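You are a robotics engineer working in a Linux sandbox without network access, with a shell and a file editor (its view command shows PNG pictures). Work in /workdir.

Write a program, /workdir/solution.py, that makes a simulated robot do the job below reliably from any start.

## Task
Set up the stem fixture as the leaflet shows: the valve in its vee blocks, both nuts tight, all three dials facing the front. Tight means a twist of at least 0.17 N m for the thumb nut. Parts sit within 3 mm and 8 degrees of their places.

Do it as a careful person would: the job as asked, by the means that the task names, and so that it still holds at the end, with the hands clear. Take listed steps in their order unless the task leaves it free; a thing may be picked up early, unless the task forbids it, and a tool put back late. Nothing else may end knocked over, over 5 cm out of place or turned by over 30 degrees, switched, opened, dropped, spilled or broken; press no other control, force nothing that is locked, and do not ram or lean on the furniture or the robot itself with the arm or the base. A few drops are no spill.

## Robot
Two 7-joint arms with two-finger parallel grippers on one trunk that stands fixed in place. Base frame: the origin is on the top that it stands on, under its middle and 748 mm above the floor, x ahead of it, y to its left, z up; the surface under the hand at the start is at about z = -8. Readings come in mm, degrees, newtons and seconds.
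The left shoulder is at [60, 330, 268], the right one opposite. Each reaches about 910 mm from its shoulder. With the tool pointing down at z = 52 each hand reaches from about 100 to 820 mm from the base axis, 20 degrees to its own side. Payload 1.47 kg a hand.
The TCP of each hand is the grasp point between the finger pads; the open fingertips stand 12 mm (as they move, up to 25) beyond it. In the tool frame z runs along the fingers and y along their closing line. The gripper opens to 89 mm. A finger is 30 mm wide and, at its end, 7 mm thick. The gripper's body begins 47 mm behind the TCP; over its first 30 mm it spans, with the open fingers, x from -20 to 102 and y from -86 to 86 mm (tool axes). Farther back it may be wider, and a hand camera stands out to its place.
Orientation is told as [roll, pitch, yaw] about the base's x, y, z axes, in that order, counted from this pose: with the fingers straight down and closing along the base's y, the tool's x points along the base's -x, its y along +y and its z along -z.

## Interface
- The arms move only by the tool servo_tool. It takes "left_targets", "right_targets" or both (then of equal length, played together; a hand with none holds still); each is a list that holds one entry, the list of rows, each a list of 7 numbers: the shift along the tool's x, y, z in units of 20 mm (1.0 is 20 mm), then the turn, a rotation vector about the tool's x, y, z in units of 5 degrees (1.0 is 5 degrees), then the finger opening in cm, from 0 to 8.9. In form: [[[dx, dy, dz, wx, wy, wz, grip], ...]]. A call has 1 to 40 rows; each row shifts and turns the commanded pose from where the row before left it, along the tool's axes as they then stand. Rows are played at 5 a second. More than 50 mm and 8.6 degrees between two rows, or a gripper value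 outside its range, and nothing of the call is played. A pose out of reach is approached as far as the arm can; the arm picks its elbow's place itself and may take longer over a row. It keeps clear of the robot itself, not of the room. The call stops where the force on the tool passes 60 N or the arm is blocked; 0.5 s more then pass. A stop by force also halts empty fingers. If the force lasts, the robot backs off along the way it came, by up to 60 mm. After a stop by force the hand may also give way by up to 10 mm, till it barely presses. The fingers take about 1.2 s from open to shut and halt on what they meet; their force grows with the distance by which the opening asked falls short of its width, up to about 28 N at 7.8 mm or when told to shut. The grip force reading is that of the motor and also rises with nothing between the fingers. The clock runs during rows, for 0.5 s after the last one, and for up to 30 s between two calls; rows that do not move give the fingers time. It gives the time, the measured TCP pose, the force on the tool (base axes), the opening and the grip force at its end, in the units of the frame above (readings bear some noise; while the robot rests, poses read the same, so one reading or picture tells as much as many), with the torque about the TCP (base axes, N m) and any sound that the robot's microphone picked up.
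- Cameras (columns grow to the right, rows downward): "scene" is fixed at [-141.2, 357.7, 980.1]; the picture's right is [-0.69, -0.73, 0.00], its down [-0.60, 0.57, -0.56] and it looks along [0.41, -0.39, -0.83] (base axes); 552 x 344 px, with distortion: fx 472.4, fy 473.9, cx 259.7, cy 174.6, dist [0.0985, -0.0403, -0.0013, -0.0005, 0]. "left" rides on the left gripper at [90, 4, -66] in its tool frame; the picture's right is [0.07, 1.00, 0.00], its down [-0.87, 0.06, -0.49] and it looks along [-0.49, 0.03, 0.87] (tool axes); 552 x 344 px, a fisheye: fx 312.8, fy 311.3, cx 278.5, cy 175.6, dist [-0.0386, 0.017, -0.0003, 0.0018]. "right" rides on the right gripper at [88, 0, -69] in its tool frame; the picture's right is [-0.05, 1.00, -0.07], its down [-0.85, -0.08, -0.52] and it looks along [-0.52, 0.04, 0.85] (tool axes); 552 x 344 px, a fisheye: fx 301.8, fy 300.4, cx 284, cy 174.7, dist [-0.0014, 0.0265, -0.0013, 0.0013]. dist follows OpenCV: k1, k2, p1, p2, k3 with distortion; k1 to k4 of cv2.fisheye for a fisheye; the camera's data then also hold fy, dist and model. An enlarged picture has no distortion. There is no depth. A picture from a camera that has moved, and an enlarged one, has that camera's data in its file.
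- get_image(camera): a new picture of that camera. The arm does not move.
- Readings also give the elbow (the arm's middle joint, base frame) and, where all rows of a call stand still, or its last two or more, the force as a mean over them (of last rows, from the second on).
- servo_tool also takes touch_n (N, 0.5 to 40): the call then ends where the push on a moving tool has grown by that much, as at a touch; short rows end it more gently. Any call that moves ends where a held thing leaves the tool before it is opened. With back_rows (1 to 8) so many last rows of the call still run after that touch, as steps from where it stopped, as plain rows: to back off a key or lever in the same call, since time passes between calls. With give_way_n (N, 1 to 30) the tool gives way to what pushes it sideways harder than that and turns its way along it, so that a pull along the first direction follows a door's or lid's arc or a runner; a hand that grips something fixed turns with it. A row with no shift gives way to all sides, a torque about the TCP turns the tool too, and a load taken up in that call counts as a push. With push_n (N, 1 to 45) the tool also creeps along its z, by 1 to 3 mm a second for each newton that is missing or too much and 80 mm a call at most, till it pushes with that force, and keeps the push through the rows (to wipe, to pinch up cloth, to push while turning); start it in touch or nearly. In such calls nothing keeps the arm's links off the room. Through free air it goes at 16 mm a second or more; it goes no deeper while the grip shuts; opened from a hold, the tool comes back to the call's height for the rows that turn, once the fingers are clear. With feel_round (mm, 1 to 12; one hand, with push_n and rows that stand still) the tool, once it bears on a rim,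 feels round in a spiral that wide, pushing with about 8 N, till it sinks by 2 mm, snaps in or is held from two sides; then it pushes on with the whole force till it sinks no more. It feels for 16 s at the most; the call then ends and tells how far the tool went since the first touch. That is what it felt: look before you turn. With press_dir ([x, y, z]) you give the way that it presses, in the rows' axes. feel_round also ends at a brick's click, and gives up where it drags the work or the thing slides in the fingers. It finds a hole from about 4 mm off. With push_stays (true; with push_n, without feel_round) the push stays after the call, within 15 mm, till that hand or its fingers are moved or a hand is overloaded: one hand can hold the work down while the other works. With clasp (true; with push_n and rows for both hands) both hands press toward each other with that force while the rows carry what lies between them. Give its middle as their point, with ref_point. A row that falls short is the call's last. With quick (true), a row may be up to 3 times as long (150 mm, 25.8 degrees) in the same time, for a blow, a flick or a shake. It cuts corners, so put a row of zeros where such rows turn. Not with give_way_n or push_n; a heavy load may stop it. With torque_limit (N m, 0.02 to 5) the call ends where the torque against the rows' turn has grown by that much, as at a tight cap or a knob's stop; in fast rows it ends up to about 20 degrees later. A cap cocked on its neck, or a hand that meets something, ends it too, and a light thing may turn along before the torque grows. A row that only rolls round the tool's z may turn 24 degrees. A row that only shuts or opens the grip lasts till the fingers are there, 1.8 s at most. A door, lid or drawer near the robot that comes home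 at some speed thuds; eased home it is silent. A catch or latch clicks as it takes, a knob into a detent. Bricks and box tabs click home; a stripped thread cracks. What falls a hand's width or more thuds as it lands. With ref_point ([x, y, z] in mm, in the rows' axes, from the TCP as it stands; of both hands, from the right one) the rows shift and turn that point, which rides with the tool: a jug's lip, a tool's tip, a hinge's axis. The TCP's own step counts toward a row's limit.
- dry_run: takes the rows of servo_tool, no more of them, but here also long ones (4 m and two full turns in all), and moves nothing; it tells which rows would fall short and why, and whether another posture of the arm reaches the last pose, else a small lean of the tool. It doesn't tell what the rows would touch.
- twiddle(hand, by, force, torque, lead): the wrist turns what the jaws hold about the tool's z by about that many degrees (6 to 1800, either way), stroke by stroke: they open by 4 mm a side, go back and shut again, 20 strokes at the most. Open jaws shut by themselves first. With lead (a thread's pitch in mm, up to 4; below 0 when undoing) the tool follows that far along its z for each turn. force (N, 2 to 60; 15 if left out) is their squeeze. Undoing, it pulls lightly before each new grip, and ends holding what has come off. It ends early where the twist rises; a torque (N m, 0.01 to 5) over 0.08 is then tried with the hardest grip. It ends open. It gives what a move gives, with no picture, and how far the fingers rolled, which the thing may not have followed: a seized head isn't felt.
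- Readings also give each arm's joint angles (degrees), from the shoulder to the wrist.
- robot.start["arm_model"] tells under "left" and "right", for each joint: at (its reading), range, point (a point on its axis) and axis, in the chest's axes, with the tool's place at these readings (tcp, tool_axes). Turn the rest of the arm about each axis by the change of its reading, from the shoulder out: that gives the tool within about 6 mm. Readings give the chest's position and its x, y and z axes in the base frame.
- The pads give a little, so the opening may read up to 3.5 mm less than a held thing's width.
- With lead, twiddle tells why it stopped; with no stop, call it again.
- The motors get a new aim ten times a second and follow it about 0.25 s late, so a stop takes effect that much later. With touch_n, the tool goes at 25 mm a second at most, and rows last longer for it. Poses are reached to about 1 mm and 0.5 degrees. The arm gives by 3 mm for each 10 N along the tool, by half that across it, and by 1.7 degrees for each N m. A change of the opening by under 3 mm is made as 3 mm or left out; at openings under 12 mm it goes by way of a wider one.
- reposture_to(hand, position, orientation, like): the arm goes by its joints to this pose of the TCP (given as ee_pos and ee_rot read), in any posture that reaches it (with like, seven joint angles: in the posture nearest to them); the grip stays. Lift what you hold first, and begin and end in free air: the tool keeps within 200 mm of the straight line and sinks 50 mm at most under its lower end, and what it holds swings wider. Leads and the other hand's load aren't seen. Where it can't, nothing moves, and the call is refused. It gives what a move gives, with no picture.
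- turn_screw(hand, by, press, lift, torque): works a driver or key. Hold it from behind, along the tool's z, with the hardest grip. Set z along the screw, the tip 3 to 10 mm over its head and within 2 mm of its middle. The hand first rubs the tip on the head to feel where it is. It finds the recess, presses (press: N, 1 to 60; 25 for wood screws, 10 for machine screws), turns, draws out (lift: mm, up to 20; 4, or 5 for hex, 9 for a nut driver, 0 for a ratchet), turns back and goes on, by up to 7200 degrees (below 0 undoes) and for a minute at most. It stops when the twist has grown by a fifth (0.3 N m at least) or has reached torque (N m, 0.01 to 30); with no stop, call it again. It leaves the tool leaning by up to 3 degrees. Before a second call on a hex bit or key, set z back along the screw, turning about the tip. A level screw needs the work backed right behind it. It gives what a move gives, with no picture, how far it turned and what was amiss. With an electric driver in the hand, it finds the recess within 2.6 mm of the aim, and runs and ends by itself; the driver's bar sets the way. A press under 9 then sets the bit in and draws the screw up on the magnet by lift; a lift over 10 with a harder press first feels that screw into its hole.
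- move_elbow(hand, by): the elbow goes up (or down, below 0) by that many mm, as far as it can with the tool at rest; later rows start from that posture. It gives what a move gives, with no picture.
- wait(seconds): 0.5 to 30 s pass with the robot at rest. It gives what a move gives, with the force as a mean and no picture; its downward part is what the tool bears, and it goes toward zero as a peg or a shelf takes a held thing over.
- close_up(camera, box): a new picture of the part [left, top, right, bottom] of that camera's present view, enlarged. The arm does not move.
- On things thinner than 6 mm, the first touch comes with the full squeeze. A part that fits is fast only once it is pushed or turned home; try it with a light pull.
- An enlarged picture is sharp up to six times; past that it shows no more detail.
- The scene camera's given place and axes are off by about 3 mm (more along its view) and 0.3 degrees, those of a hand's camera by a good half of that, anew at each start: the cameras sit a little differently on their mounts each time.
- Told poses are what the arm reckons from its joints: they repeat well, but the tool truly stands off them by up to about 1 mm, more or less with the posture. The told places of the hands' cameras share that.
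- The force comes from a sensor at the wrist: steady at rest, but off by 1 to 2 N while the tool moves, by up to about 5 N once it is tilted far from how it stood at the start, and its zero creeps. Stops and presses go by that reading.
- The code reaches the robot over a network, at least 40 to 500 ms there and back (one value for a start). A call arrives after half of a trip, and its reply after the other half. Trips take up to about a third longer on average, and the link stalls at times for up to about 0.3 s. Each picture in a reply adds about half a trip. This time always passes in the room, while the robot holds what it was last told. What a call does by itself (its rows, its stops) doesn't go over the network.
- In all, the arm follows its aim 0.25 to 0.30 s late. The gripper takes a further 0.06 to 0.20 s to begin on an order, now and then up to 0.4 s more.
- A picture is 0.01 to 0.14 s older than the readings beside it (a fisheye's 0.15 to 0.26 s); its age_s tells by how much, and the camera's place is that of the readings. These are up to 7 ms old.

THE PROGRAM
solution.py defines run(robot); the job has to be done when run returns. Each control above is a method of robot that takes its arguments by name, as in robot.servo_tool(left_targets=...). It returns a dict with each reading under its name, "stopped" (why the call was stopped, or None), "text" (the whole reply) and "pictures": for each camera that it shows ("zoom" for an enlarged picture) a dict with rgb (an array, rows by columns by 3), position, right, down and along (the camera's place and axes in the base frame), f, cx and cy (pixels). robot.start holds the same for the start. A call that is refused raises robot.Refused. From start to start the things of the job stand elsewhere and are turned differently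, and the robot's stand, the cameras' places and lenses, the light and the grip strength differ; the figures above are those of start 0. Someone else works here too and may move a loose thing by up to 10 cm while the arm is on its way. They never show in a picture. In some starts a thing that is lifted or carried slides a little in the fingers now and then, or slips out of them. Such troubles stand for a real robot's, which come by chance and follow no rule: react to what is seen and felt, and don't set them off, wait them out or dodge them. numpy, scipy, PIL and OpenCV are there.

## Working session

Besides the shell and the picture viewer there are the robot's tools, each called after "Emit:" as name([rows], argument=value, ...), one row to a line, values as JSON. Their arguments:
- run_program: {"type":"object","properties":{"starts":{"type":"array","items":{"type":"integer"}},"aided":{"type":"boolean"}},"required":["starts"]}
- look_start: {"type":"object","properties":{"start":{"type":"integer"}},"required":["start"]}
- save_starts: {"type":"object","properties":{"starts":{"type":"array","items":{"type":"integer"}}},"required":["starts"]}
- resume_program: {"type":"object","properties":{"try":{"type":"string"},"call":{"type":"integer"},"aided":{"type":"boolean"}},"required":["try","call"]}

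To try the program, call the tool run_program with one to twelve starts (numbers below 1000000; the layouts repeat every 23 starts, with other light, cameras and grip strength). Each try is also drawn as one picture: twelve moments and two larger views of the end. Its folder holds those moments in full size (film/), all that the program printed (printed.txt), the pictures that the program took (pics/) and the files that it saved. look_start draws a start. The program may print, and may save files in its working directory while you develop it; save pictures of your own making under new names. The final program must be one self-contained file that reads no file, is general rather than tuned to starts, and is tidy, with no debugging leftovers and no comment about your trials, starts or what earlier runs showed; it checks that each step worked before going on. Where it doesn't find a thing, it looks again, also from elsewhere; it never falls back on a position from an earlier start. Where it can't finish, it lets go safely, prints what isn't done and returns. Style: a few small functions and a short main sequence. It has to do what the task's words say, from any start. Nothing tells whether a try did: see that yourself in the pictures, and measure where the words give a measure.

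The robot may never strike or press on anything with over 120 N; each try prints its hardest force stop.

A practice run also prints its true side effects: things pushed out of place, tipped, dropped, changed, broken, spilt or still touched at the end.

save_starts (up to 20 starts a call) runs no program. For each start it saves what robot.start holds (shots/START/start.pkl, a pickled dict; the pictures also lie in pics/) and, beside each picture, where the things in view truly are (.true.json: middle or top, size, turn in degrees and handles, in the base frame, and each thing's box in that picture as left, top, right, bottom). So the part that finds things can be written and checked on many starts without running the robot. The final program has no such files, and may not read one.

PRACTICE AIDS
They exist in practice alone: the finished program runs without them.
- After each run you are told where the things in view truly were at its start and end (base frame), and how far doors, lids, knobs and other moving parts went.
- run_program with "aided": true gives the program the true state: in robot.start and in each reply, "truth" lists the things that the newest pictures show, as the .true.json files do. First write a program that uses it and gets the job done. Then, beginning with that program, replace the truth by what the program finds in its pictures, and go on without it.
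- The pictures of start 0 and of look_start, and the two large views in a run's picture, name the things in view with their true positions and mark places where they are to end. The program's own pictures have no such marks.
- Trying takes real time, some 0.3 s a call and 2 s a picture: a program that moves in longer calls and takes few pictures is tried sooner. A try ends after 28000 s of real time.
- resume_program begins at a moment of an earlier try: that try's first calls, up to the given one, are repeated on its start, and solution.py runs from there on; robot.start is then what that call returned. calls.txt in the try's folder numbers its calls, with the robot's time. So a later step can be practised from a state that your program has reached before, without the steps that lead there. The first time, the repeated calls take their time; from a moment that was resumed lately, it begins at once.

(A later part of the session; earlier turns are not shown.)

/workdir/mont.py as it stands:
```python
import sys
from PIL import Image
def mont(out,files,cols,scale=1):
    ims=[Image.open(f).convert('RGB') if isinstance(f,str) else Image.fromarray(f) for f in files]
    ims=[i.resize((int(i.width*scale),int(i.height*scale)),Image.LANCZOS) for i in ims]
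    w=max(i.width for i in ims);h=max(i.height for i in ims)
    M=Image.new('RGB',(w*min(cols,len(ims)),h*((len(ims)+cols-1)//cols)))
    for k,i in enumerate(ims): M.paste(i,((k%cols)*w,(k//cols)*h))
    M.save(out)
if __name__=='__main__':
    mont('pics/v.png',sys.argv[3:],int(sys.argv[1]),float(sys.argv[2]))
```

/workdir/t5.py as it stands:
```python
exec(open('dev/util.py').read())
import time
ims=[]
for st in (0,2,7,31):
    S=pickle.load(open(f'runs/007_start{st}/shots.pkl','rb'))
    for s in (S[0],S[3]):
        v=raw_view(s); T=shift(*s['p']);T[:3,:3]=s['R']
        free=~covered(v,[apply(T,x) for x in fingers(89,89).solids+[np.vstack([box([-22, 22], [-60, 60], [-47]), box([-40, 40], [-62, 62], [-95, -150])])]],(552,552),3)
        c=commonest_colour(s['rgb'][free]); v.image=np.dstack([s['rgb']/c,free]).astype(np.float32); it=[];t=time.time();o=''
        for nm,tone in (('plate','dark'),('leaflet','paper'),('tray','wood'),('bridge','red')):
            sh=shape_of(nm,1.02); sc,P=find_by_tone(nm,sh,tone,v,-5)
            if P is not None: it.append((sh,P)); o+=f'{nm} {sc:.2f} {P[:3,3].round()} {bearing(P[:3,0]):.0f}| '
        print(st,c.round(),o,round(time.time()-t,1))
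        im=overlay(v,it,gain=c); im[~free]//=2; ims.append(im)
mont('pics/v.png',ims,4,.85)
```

```bash
cd /workdir && cat src/e_arm.py dev/util.py dev/t5.py; cat solution.py
```

```text
# ---------------------------------------------------------------- obstacles

class Relief:
    """The height of the highest thing over each spot, also with everything widened by each of the MARGINS."""
    CELL, CORNER, SIZE, MARGINS = 1.5, np.array([-300, -1000]), np.array([960, 1340]), (1, 3, 8)

    def __init__(self, things, floor):
        heights = np.full(self.SIZE, floor, np.float32)
        for thing in things:
            for corners, planes in zip(thing.shape.solids, thing.shape.planes):
                self.raise_to(heights, apply(thing.pose, corners), planes @ inv(thing.pose))
        self.maps = [cv2.dilate(heights, cv2.getStructuringElement(cv2.MORPH_ELLIPSE, (2 * m + 1,) * 2))
                     for m in self.MARGINS]

    def raise_to(self, heights, corners, planes):
        cells = np.round((corners[:, :2] - self.CORNER) / self.CELL).astype(np.int32)
        low, high = np.clip([cells.min(0), cells.max(0)], 0, self.SIZE - 1)
        shadow = np.zeros(high - low + 1, np.uint8)
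        cv2.fillConvexPoly(shadow, cv2.convexHull(np.int32(cells - low)[:, ::-1].copy()), 1)
        cells, roof = np.argwhere(shadow) + low, planes[planes[:, 2] > .05]
        top = (-((cells * self.CELL + self.CORNER) @ roof[:, :2].T + roof[:, 3]) / roof[:, 2]).min(1)
        heights[tuple(cells.T)] = np.maximum(heights[tuple(cells.T)], top)

    def headroom(self, poses, points):
        """For each margin and pose: how far the points, carried by that pose, stay above everything."""
        placed = np.float32(poses)[:, :3] @ np.float32(np.c_[points, np.ones(len(points))].T)
        i, j = (np.clip((placed[:, k] - self.CORNER[k]) / self.CELL + .5, 0, self.SIZE[k] - 1).astype(int) for k in (0, 1))
        return np.array([(placed[:, 2] - heights[i, j]).min(1) for heights in self.maps])

    def crowding(self, poses, points):
        """A cost for each pose that grows as the points come near things, and is infinite if they touch."""
        tight, near, wide = self.headroom(poses, points)
        return np.where(tight < 1.2, np.inf, 1.5 * (near < 1.2) + .3 * (wide < 1.2) + .6 * ramp(near, 4, 1.2))


def robot_body(shoulders):
    """The feet of the arms and the mast between them."""
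    solids = [lathe([(56, -10), (50, 60)]), box([-90, 80], [-28, 28], [60, 102]),
              np.vstack([ring(20, 100), ring(20, 700, shift(-220, 0, 0))])]
    for x, y, _ in shoulders:
        solids += [box([x - 88, x + 84], [y - 70, y + 70], [-10, 1]), lathe([(64, 0), (64, 14)], shift(x, y, 0)),
                   lathe([(50, 0), (52, 330)], shift(x, y, 0))]
    return Thing('robot', Shape([('dark', solid) for solid in solids]), SAME, True)


# ---------------------------------------------------------------- the hands

DOWN = UPSIDE_DOWN


class Mishap(Exception):
    """A step did not go as planned."""


def fingertip(opening):
    """How far the fingertips stand beyond the TCP."""
    return np.sqrt(55 ** 2 - (opening / 2 - 9) ** 2) - 30


@lru_cache(64)
def fingers(narrow, wide):
    """The room that the fingers take up between two openings."""
    inner, outer, tip = narrow / 2, wide / 2, max(fingertip(narrow), fingertip(wide))
    knuckle = (inner + 3, tip - 42), (outer + 18, tip - 41), (min(outer + 62, 86), tip - 68), (86, -77), (12, -77)
    solids = [box([-15.5, 15.5], [inner, outer + 7], [tip - 44, tip]),
              box([-8, 8], [inner + 7, outer + 13], [tip - 44, tip - 8]),
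              np.array([(x, y, z) for x in (-15, 15) for y, z in knuckle])]
    return Shape([('dark', solid * [1, side, 1]) for solid in solids for side in (-1, 1)])


def between(a, b, step, degrees=8.):
    """Poses on the straight way from a to b, without a."""
    rotation = rotation_vector(inv(a) @ b)
    count = int(max(distance(a, b) / step, norm(rotation) / degrees)) + 1
    return [moved_to(a @ turn(rotation * t), a[:3, 3] * (1 - t) + b[:3, 3] * t) for t in np.arange(1, count + 1) / count]


class Hand:
    def __init__(self, robot, side):
        self.robot, self.side, self.outward = robot, side, 1 if side == 'left' else -1
        self.read(robot.start)
        self.opening, self.lens = self.width, robot.start['pictures'][side]
        self.mount = inv(self.pose) @ camera_pose(self.lens)
        self.mount_error, self.table_colour = SAME, None
        self.shoulder = np.add(robot.start['chest position'], robot.start['arm_model'][side]['point'][0])
        camera = box([-18, 22], [-22, 22], [-36, 17]) + self.mount[:3, 3]
        self.body = Shape([('dark', np.vstack([box([-22, 22], [-60, 60], [-47]), box([-40, 40], [-62, 62], [-95, -150])])),
                           ('dark', camera), ('dark', np.vstack([camera[::2], box([35], [-12, 12], [-110, -150])])),
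                           ('dark', lathe([(48, -150), (52, -290)], sides=12))])

    def read(self, reply):
        self.reply, self.width = reply, reply[f'{self.side}_grip_width']
        tilt = Rotation.from_euler('xyz', reply[f'{self.side}_ee_rot'], degrees=True).as_rotvec(degrees=True)
        self.pose = shift(*reply[f'{self.side}_ee_pos']) @ turn(tilt) @ DOWN
        self.force = np.array(reply[f'{self.side}_wrist_force'])
        self.roll = reply[f'{self.side}_joint angles'][6] * self.outward

    def rows(self, poses):
        steps = inv([self.pose, *poses[:-1]]) @ poses
        return np.c_[steps[:, :3, 3] / 20, rotation_vector(steps) / 5, np.full(len(steps), self.opening / 10)].tolist()

    def play(self, poses, **options):
        """Moves through the poses; tells whether it got through without a stop."""
        rows = self.rows(poses)
        for first in range(0, len(rows), 40):
            self.read(self.robot.servo_tool(**{f'{self.side}_targets': [rows[first:first + 40]]}, **options))
            if self.reply['stopped']:
                return False
        return True

    def move(self, pose, step=40., **options):
        return self.play(between(self.pose, pose, step), **options)

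    def rise(self, height, step=25., **options):
        return self.move(shift(0, 0, height) @ self.pose, step, **options)

    def rest(self, seconds=.5):
        self.read(self.robot.wait(seconds=seconds))

    def grip(self, opening):
        self.opening = min(opening, 88.)
        self.play([self.pose])

    def reaches(self, poses):
        """Asks the robot whether the arm can follow these poses from where it is."""
        chosen = np.unique(np.linspace(0, len(poses) - 1, 40).round().astype(int))
        try:
            reply = self.robot.dry_run(**{f'{self.side}_targets': [self.rows(np.array(poses)[chosen])]})
        except self.robot.Refused:
            return False
        return 'every row is in reach' in reply['text']

    def skin(self, narrow, wide):
        return np.vstack([fingers(round(narrow), round(wide)).skin, self.body.skin])

    def posture(self, poses):
        """Bearing from the shoulder, lean from straight down and wrist roll (0: camera outward) of tool poses."""
        heading = bearing(poses[:, :3, 3] - 200 * poses[:, :3, 2] - self.shoulder)
        local = Rotation.from_euler('z', -heading, degrees=True).as_matrix() @ poses[:, :3, :3]
        lean = unit(np.cross(-Z, local[:, :, 2])) * angle(-Z, local[:, :, 2])[:, None]
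        return heading, lean, bearing(Rotation.from_rotvec(-lean, degrees=True).apply(local[:, :, 0].copy()))

    def strain(self, poses):
        """A cost for each tool pose that grows toward the arm's limits, and is infinite beyond them."""
        _, lean, roll = self.posture(poses)
        wrist = poses[:, :3, 3] - 247 * poses[:, :3, 2] - self.shoulder
        stretch, out, tilt = norm(wrist, axis=1), norm(wrist[:, :2], axis=1), norm(lean, axis=1)
        cost = (stretch / 1500 + 3 * ramp(stretch, 640, 730) + 3 * ramp(out, 260, 130) + (tilt / 50) ** 2
                + (roll / 200) ** 2 + 2 * ramp(abs(roll) + abs(lean[:, 0]), 140, 200))
        return np.where((stretch > 730) | (out < 120) | (tilt > 68), np.inf, cost)

    def route(self, start, roll, goal, relief, skin):
        """Poses that lead from above start to above goal over everything, or None."""
        ends = np.array([start, goal])
        headings, leans, rolls = self.posture(ends)
        rolls[0] += 360 * round((roll - rolls[0]) / 360)
        offsets = ends[:, :3, 3] - self.shoulder
        ends = np.c_[headings, leans, rolls, bearing(offsets), norm(offsets[:, :2], axis=1), offsets[:, 2]]
        count = int(max(distance(start, goal) / 30, norm(np.diff(leans, axis=0)) / 5, np.ptp(headings + rolls) / 6.5)) + 1
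        poses = np.array([shift(*self.shoulder + apply(turn(v[5] * Z), [v[6], 0, v[7]]))
                          @ turn(v[0] * Z) @ turn(v[1:4]) @ turn((v[4] + 180) * Z) @ DOWN
                          for v in np.linspace(*ends, 3 * count + 1)])
        tight, _, wide = relief.headroom(poses, skin)
        needed = poses[:, 2, 3] + np.maximum(0, 22 - np.maximum(wide, tight - 90))
        needed = sliding_window_view(np.pad(needed, 3, 'edge'), 7).max(1)
        poses[:, 2, 3] = np.minimum(np.maximum.accumulate(needed), np.maximum.accumulate(needed[::-1])[::-1])
        return list(poses[::3]) if needed.max() < 560 else None

    def follow(self, poses):
        steps = [pose for a, b in zip([self.pose] + poses, poses) for pose in between(a, b, 46, 8.4)]
        if not self.play(steps):
            raise Mishap(self.reply['stopped'])

    def picture(self, point, radius):
        """An enlarged picture of the ball about a point, in multiples of the table's colour, without the fingers."""
        local = apply(inv(self.pose @ self.mount), point)
        middle = [self.lens['cx'], self.lens['cy']] + unit(local[:2]) * np.radians(angle(local, Z)) * self.lens['f']
        half, size = max(22, self.lens['f'] * np.arctan(radius / norm(local))), np.array(self.lens['rgb'].shape[1::-1])
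        window = np.r_[np.clip(middle - half, 0, size - 40), np.clip(middle + half, 40, size)]
        shot = self.robot.close_up(camera=self.side, box=window.astype(int).tolist())['pictures']['zoom']
        view = View(None, camera_pose(shot) @ self.mount_error, shot['f'], (shot['cx'], shot['cy']), side=self.side)
        tool = camera_pose(shot) @ inv(self.mount)
        own = fingers(round(self.width), round(self.width)).solids + self.body.solids[:1] if self.opening else []
        free = ~covered(view, [apply(tool, solid) for solid in own], shot['rgb'].shape[:2], 3)
        if self.table_colour is None:
            self.table_colour = commonest_colour(shot['rgb'][free])
        view.image = np.dstack([shot['rgb'] / self.table_colour, free]).astype(np.float32)
        return view


def camera_pose(shot):
    axes = Rotation.from_matrix(np.c_[shot['right'], shot['down'], shot['along']])
    return shift(*shot['position']) @ turn(axes.as_rotvec(degrees=True))


def covered(view, solids, size, margin):
    """The pixels that convex solids cover, widened by a margin in mm."""
    mask = np.zeros(size, np.uint8)
    for corners in solids:
        outline = cv2.convexHull(np.clip(view.project(corners), -2e4, 2e4).astype(np.int32))
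        cv2.fillConvexPoly(mask, outline, 1)
        cv2.polylines(mask, [outline], True, 1, int(2 * margin * view.focal / norm(corners.mean(0) - view.eye)) + 1)
    return mask > 0


def commonest_colour(colours):
    logs = np.log(colours[colours.min(1) > 30][::7] + 1.)
    hues = logs[:, [0, 2]] - logs[:, [1]]
    alike = norm(hues - hues[::150, None], axis=2) < .06
    return np.exp(np.median(logs[alike[alike.sum(1).argmax()]], 0))


import glob,pickle,sys,numpy as np
np.set_printoptions(precision=2,suppress=True,linewidth=200)
sys.path.insert(0,'/workdir')
from mont import mont
for _f in sorted(glob.glob('/workdir/src/*.py')): exec(compile(open(_f).read(),_f,'exec'))
def raw_view(s,e=None):
    T=np.eye(4);T[:3]=np.c_[s['right'],s['down'],s['along'],s['position']]
    T[:3,:3]=Rotation.from_matrix(T[:3,:3]).as_matrix()
    if e is not None: T=T@nudge(e)
    return View(np.dstack([s['rgb']/140,np.ones(s['rgb'].shape[:2])]).astype(np.float32),T,s['f'],(s['cx'],s['cy']),side=s.get('cam'))
def overlay(view,items=(),k=1,gain=(140,140,140),text=None):
    im=np.clip(view.image[...,:3]*gain,0,255).astype(np.uint8); im=cv2.resize(im,None,fx=k,fy=k,interpolation=cv2.INTER_CUBIC)
    for sh,T in items:
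        _,px,n,l=drawing(sh,T,view); t=n[:,::-1]*[1,-1]*l[:,None]*.22
        for a,b in zip(px-t,px+t): cv2.line(im,tuple(np.int32(((a+.5)*k-.5)*16)),tuple(np.int32(((b+.5)*k-.5)*16)),(255,0,255),1,cv2.LINE_AA,4)
    if text: cv2.putText(im,text,(3,12),0,.42,(255,255,0),1,cv2.LINE_AA)
    return im
import numpy as np, cv2, pickle, time
from scipy.spatial.transform import Rotation as Rot
DOWN=np.diag([-1.,1,-1])
def rz(d): return Rot.from_euler('z',d,degrees=True).as_matrix()
def ry(d): return Rot.from_euler('y',d,degrees=True).as_matrix()
def rx(d): return Rot.from_euler('x',d,degrees=True).as_matrix()
class Arm:
    def __init__(s,robot,side):
        s.robot,s.side=robot,side; s.g=88.; s.read(robot.start)
    def read(s,r):
        s.r=r; s.p=np.array(r[s.side+'_ee_pos'],float)
        s.R=Rot.from_euler('xyz',r[s.side+'_ee_rot'],degrees=True).as_matrix()@DOWN
    def rows(s,p,R,g,step=45,turn=8):
        rv=Rot.from_matrix(s.R.T@R).as_rotvec(); d=np.array(p,float)-s.p
        n=max(1,int(np.ceil(max(np.linalg.norm(d)/step,np.degrees(np.linalg.norm(rv))/turn))))
        out=[];Rk=s.R
        for k in range(n):
            out.append([*(Rk.T@d/n/20),*(np.degrees(rv)/n/5),g/10]); Rk=Rk@Rot.from_rotvec(rv/n).as_matrix()
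        return [[float(x) for x in r] for r in out]
    def go(s,p,R=None,g=None,step=45,**kw):
        if g is not None: s.g=g
        r=s.robot.servo_tool(**{s.side+'_targets':[s.rows(p,s.R if R is None else R,s.g,step)]},**kw); s.read(r); return r
def proj(c,P):
    d=np.atleast_2d(P)-c['position']; x=d@c['right'];y=d@c['down'];z=d@c['along']
    x=x/z;y=y/z; k=c.get('dist'); r=np.hypot(x,y)+1e-12
    if c.get('model')=='fisheye':
        t=np.arctan(r); s=t*(1+k[0]*t**2+k[1]*t**4+k[2]*t**6+k[3]*t**8)/r; x=x*s;y=y*s
    elif c.get('model')=='radial':
        s=1+k[0]*r**2+k[1]*r**4; x,y=x*s+2*k[2]*x*y+k[3]*(r*r+2*x*x),y*s+k[2]*(r*r+2*y*y)+2*k[3]*x*y
    return np.stack([c['cx']+c['f']*x,c['cy']+c.get('fy',c['f'])*y],-1)
SHOTS=[]
def mount(robot,side):
    a=Arm(robot,side); c=robot.start['pictures'][side]
    return {k:a.R.T@(c[k]-(a.p if k=='position' else 0)) for k in ('position','right','down','along')}
def zoom(robot,a,P,rad,tag=''):
    if a=='scene': c=robot.start['pictures']['scene']; name=a
    else:
        m=mount(robot,a.side); c=dict(robot.start['pictures'][a.side]); name=a.side
        for k in m: c[k]=a.R@m[k]+(a.p if k=='position' else 0)
    u,v=proj(c,np.array(P,float))[0]; h=c['f']*rad/np.linalg.norm(np.array(P)-c['position'])
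    box=[int(max(0,u-h)),int(max(0,v-h)),int(min(552,u+h)),int(min(344,v+h))]
    try: r=robot.close_up(camera=name,box=box)
    except robot.Refused as e: print('refused',box,e); return
    z=r['pictures']['zoom']; z['tag']=tag; z['cam']=name; z['truth']=r.get('truth')
    if a!='scene': z['p']=a.p; z['R']=a.R
    SHOTS.append(z); return z
def save(): pickle.dump(SHOTS,open('shots.pkl','wb'))
def view(a,P,dist,yaw,tilt):
    R=rz(yaw)@ry(tilt)@DOWN; m=mount(a.robot,a.side)
    ray=R@(m['along']-0.12*m['down']); ray/=np.linalg.norm(ray)
    p=np.array(P)-ray*dist-R@m['position']
    r=a.go(p,R); a.read(a.robot.wait(seconds=0.5))
    print(a.side,yaw,tilt,p.round(),(a.p-p).round(1),r['stopped'],r[a.side+'_joint angles'])
def run(robot):
    import os,socket
    print('wall',time.time(),os.cpu_count(),socket.gethostname(),os.getcwd())
    L=Arm(robot,'left');R=Arm(robot,'right')
    for a,sg in((L,1),(R,-1)):
        t=time.time()
        r=robot.reposture_to(hand=a.side,position=[330,sg*300,380],orientation=[0,0,sg*90]); a.read(r); print('repost',time.time()-t,r['t'],r[a.side+'_joint angles'])
    for a,sg in((L,1),(R,-1)):
        a.go([330,sg*200,380],rz(sg*40)@ry(22)@DOWN)
        z=robot.close_up(camera=a.side,box=[40,0,512,300])['pictures']['zoom'];z.update(cam=a.side,p=a.p,R=a.R);SHOTS.append(z)
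        a.go([330,sg*20,330],rz(sg*0)@ry(-8)@DOWN)
        z=robot.close_up(camera=a.side,box=[126,20,426,280])['pictures']['zoom'];z.update(cam=a.side,p=a.p,R=a.R);SHOTS.append(z)
        a.go([330,sg*100,330],rz(sg*90)@DOWN)
        a.go([250,sg*100,330],rz(sg*180)@DOWN)
        z=robot.close_up(camera=a.side,box=[100,0,452,300])['pictures']['zoom'];z.update(cam=a.side,p=a.p,R=a.R);SHOTS.append(z)
        a.go([330,sg*400,380],rz(sg*90)@DOWN)
    def dry(a,way):
        p,Rr=a.p,a.R;rows=[]
        for q,Q in way:
            rows.append([float(v) for v in [*(Rr.T@(q-p)/20),*(Rot.from_matrix(Rr.T@Q).as_rotvec(degrees=True)/5),5]]);p,Rr=np.array(q),Q
        t=time.time()
        try: r=robot.dry_run(**{a.side+'_targets':[rows]})
        except robot.Refused as e: r='REF '+str(e)
        print(round(time.time()-t,2),way[-1][0],r)
    dry(R,[([300,0,100],R.R)])
    dry(R,[([885,-76,150],R.R),([885,-76,40],R.R)])
    dry(R,[([870,-80,150],rz(17)@ry(-35)@rz(-107)@DOWN),([870,-80,40],rz(17)@ry(-35)@rz(-107)@DOWN)])
    dry(R,[([300,-200,150],R.R),([90,-231,150],R.R),([90,-231,20],R.R)])
    dry(R,[([300,-200,150],R.R),([65,-41,150],rz(-170)@DOWN),([65,-41,40],rz(-170)@DOWN)])
    dry(L,[([300,0,150],rz(170)@DOWN),([200,-150,150],rz(230)@DOWN),([90,-231,150],rz(230)@DOWN),([90,-231,20],rz(230)@DOWN)])
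    dry(R,[([330,-400,380],rz(40)@DOWN)])
    dry(R,[([330,-400,180],rz(-170)@DOWN),([163,-385,20],rz(-208)@DOWN)])
    dry(R,[([330,300,380],R.R)])
    save();print('wall',time.time())cat: dev/t5.py: No such file or directory
```

```bash
cd /workdir && cat t5.py tab.py mont.py; ls shots/0 shots/0/pics; ls runs/007_start0; python3 - <<'E'
import pickle
s=pickle.load(open('shots/0/start.pkl','rb'))
print(s.keys()); print(s['arm_model'])
E
```

```text
exec(open('dev/util.py').read())
import time
ims=[]
for st in (0,2,7,31):
    S=pickle.load(open(f'runs/007_start{st}/shots.pkl','rb'))
    for s in (S[0],S[3]):
        v=raw_view(s); T=shift(*s['p']);T[:3,:3]=s['R']
        free=~covered(v,[apply(T,x) for x in fingers(89,89).solids+[np.vstack([box([-22, 22], [-60, 60], [-47]), box([-40, 40], [-62, 62], [-95, -150])])]],(552,552),3)
        c=commonest_colour(s['rgb'][free]); v.image=np.dstack([s['rgb']/c,free]).astype(np.float32); it=[];t=time.time();o=''
        for nm,tone in (('plate','dark'),('leaflet','paper'),('tray','wood'),('bridge','red')):
            sh=shape_of(nm,1.02); sc,P=find_by_tone(nm,sh,tone,v,-5)
            if P is not None: it.append((sh,P)); o+=f'{nm} {sc:.2f} {P[:3,3].round()} {bearing(P[:3,0]):.0f}| '
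        print(st,c.round(),o,round(time.time()-t,1))
        im=overlay(v,it,gain=c); im[~free]//=2; ims.append(im)
mont('pics/v.png',ims,4,.85)
import json,os,sys
def things(i):
    out={}
    for c in ('scene','left','right'):
        for t in json.load(open(f'shots/{i}/pics/000_{c}.true.json'))['things']:
            out[(t['name'],tuple(t['centre']))]=t
    return sorted(out.values(),key=lambda t:t['name'])
if __name__=='__main__':
  for nm in sys.argv[1:]:
    print(nm)
    for i in range(26):
        if not os.path.exists(f'shots/{i}'): continue
        print(i,' | '.join('%d,%d,%d y%d t%d %s'%(*t['centre'],t['yaw'],t['tilt'],'x'.join(str(int(s)) for s in t['size']) if k==0 else '') for k,t in enumerate([t for t in things(i) if t['name']==nm])))
import sys
from PIL import Image
def mont(out,files,cols,scale=1):
    ims=[Image.open(f).convert('RGB') if isinstance(f,str) else Image.fromarray(f) for f in files]
    ims=[i.resize((int(i.width*scale),int(i.height*scale)),Image.LANCZOS) for i in ims]
    w=max(i.width for i in ims);h=max(i.height for i in ims)
    M=Image.new('RGB',(w*min(cols,len(ims)),h*((len(ims)+cols-1)//cols)))
    for k,i in enumerate(ims): M.paste(i,((k%cols)*w,(k//cols)*h))
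    M.save(out)
if __name__=='__main__':
    mont('pics/v.png',sys.argv[3:],int(sys.argv[1]),float(sys.argv[2]))
shots/0:
pics
start.pkl

shots/0/pics:
000_left.json
000_left.png
000_left.true.json
000_right.json
000_right.png
000_right.true.json
000_scene.json
000_scene.png
000_scene.true.json
calls.txt
film
film.png
pics
printed.txt
shots.pkl
solution.py
dict_keys(['stopped', 'text', 't', 'left_ee_pos', 'left_ee_rot', 'left_wrist_force', 'left_moment', 'left_grip_width', 'left_gripper_force', 'left_joint angles', 'left_elbow', 'right_ee_pos', 'right_ee_rot', 'right_wrist_force', 'right_moment', 'right_grip_width', 'right_gripper_force', 'right_joint angles', 'right_elbow', 'chest position', 'chest axes', 'pictures', 'arm_model'])
{'left': {'at': [47.29, -26.54, -25.79, 131.23, -11.6, 73.33, -152.65], 'range': [[-175.0, 175.0], [-116.0, 118.0], [-175.0, 175.0], [-3.0, 181.0], [-175.0, 175.0], [-95.0, 178.0], [-175.0, 175.0]], 'point': [[60.0, 330.0, 0.0], [60.0, 330.0, 0.0], [-28.8, 426.2, 262.2], [16.7, 410.6, 283.3], [334.7, 264.1, 257.7], [334.7, 264.1, 257.7], [402.2, 229.1, 160.6]], 'axis': [[0.0, 0.0, -1.0], [0.7348, 0.6783, 0.0], [0.3031, -0.3283, -0.8946], [0.3975, 0.8968, -0.1944], [-0.8511, 0.4395, 0.287], [0.4584, 0.8888, -0.0018], [0.001, 0.0015, 1.0]], 'slides': [False, False, False, False, False, False, False], 'tcp': [402.0, 228.9, 10.8], 'tool_axes': [[-1.0, -0.0011, 0.001], [-0.0011, 1.0, -0.0015], [-0.001, -0.0015, -1.0]]}, 'right': {'at': [54.12, -18.34, -15.66, 114.97, -4.95, 82.72, -140.2], 'range': [[-175.0, 175.0], [-116.0, 118.0], [-175.0, 175.0], [-3.0, 181.0], [-175.0, 175.0], [-95.0, 178.0], [-175.0, 175.0]], 'point': [[60.0, -330.0, 0.0], [60.0, -330.0, 0.0], [6.0, -404.7, 278.2], [45.6, -374.1, 294.1], [318.2, -155.3, 327.5], [318.2, -155.3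, 327.5], [376.6, -106.6, 230.5]], 'axis': [[0.0, 0.0, 1.0], [-0.8102, 0.5861, 0.0], [-0.1844, -0.2549, 0.9492], [-0.63, 0.772, 0.0849], [0.7617, 0.6355, -0.1261], [-0.6407, 0.7678, -0.0006], [0.0009, 0.0, -1.0]], 'slides': [False, False, False, False, False, False, False], 'tcp': [376.8, -106.6, 80.7], 'tool_axes': [[-1.0, -0.0007, -0.0009], [-0.0007, 1.0, 0.0], [0.0009, 0.0, -1.0]]}}
```

View /workdir/start0/pics/000_scene.png

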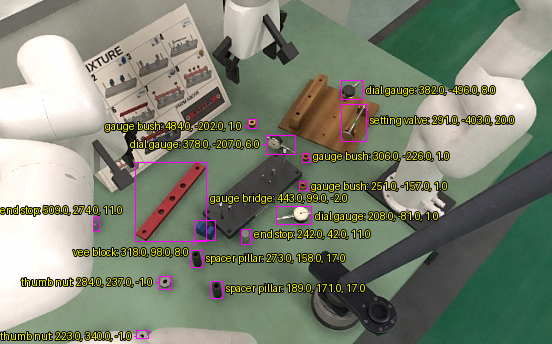

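```bash
cd /workdir && python3 mont.py 4 .9 $(for i in 0 1 2 3 4 5 6 7 8 32 10 11; do echo shots/$i/pics/000_scene.png; done) && cp pics/v.png pics/va.png && python3 mont.py 4 .9 $(for i in 12 13 14 15 16 17 18 19 20 21 22; do echo shots/$i/pics/000_scene.png; done) && cp pics/v.png pics/vb.png
```

```text
(no output)
```

View /workdir/pics/va.png

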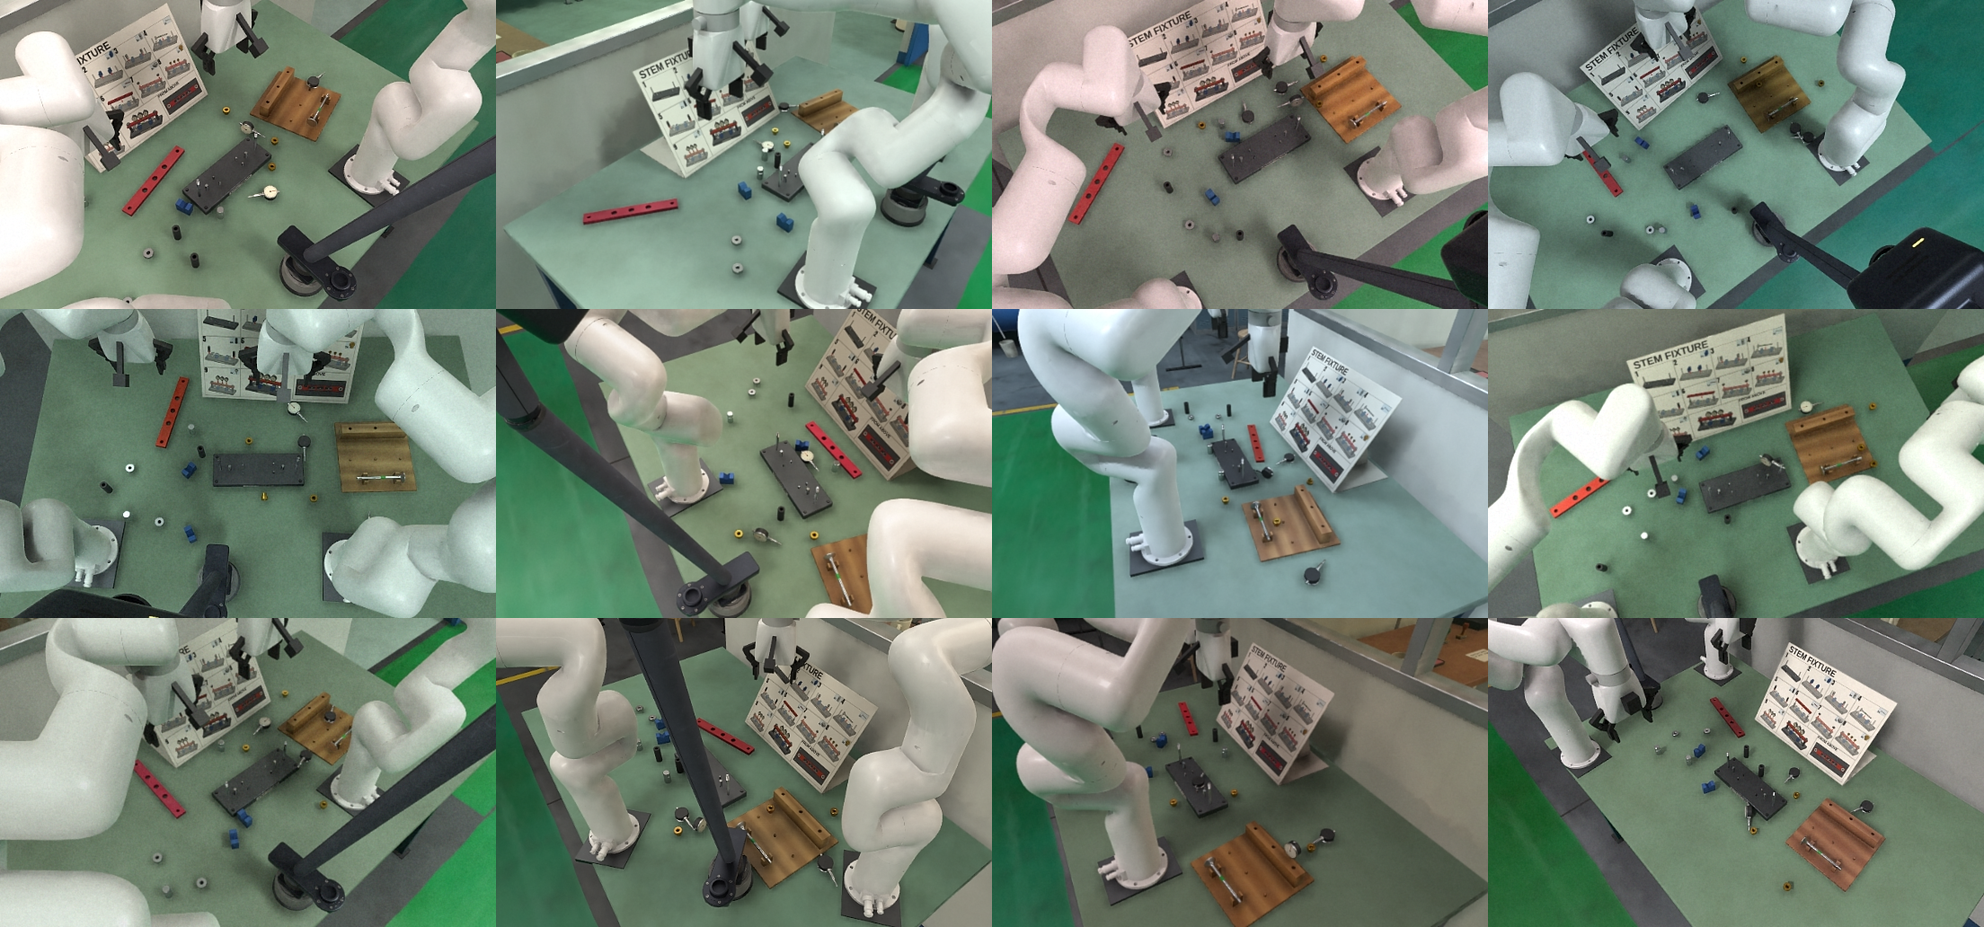

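View /workdir/pics/vb.png

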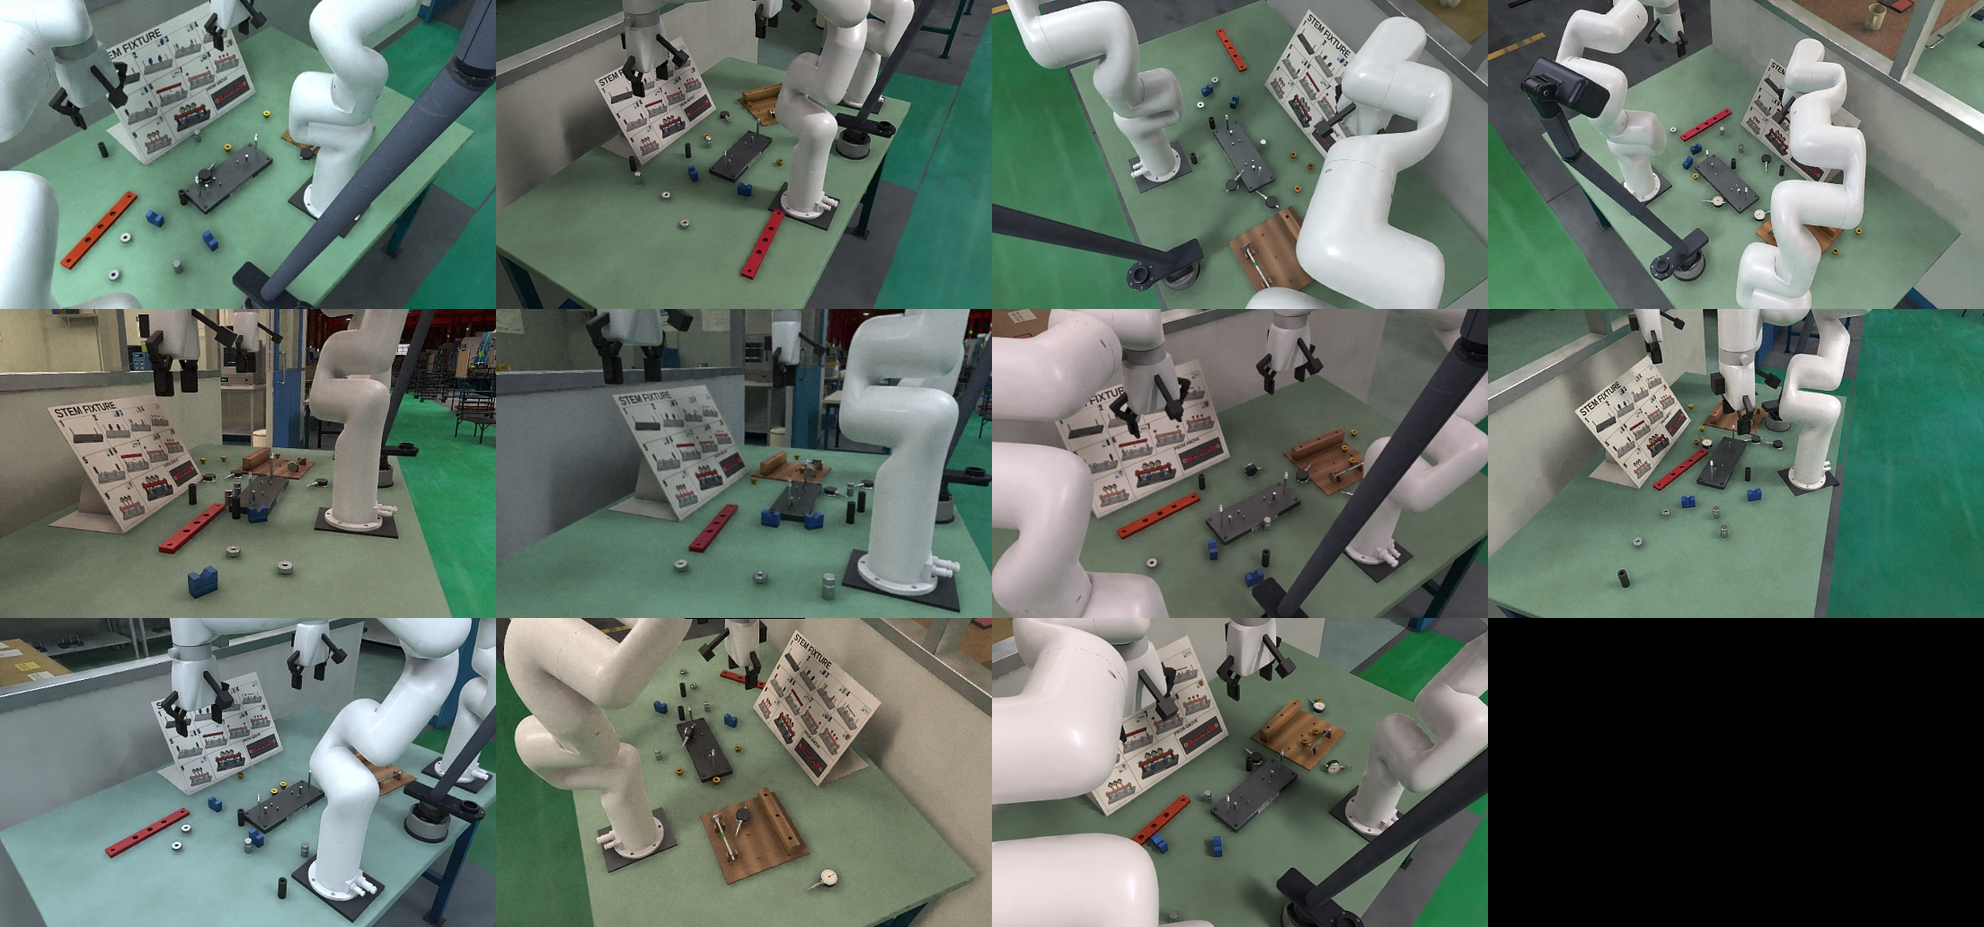

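```bash
cd /workdir && python3 - <<'E'
import pickle,numpy as np
for i in list(range(23)):
    if i==9:i=32
    s=pickle.load(open(f'shots/{i}/start.pkl','rb'))
    print(i,*[np.round(s[k]).astype(int).tolist() for k in('left_ee_pos','left_elbow','right_ee_pos')], round(s['left_joint angles'][6]),round(s['right_joint angles'][6]))
E
python3 mont.py 2 1.3 shots/11/pics/000_scene.png shots/11/pics/000_left.png shots/34/pics/000_scene.png shots/34/pics/000_left.png; cat runs/007_start0/pics/$(ls runs/007_start0/pics | grep json | tail -1); ls runs/007_start0/pics
```

```text
0 [402, 229, 279] [17, 411, 551] [377, -106, 349] -153 -140
1 [330, 325, 371] [-44, 169, 496] [493, -18, 303] 153 -141
2 [432, 168, 302] [104, 442, 540] [354, -167, 351] -136 -139
3 [401, 230, 337] [47, 463, 534] [501, -51, 353] -143 -145
4 [422, 189, 312] [67, 425, 550] [372, -125, 372] -144 -140
5 [379, 391, 290] [-14, 224, 536] [460, 48, 340] 154 -136
6 [329, 212, 354] [-13, 455, 528] [364, -146, 313] -142 -139
7 [319, 25, 384] [91, 377, 560] [233, -691, 289] -121 115
8 [317, 48, 369] [26, 356, 563] [328, -213, 367] -134 -139
32 [408, 489, 365] [51, 262, 558] [463, -13, 279] 146 -141
10 [433, 165, 287] [57, 365, 564] [358, -160, 322] -151 -138
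11 [375, 113, 338] [38, 374, 562] [380, -264, 310] -142 -145
12 [462, -11, 305] [142, 272, 548] [459, -413, 285] -138 156
13 [432, 483, 370] [61, 279, 561] [319, 31, 370] 150 -126
14 [69, 731, 313] [53, 304, 564] [462, 2, 363] 92 -139
15 [386, 512, 336] [26, 283, 560] [462, 4, 312] 147 -139
16 [373, 544, 308] [42, 274, 560] [388, 54, 337] 140 -130
17 [489, 451, 330] [90, 299, 563] [389, -44, 299] 158 -140
18 [390, 39, 337] [68, 320, 565] [387, -309, 313] -139 -138
19 [349, 388, 342] [-22, 190, 518] [460, -42, 354] 149 -144
20 [392, 443, 327] [30, 218, 542] [385, 72, 338] 145 -128
21 [435, 159, 294] [59, 360, 564] [430, -171, 284] -151 -146
22 [385, 70, 370] [53, 333, 566] [350, -176, 344] -142 -138
{"position": [340.0, -101.0, 398.1], "right": [-0.0523, -0.9958, 0.0745], "down": [-0.8531, 0.0833, 0.5151], "along": [-0.5192, -0.0366, -0.8539], "f": 367.1, "cx": 291.9, "cy": 321.7, "age_s": 0.2}000_left.json
000_left.png
000_right.json
000_right.png
000_scene.json
000_scene.png
005_zoom.json
005_zoom.png
007_zoom.json
007_zoom.png
011_zoom.json
011_zoom.png
015_zoom.json
015_zoom.png
017_zoom.json
017_zoom.png
021_zoom.json
021_zoom.png
```

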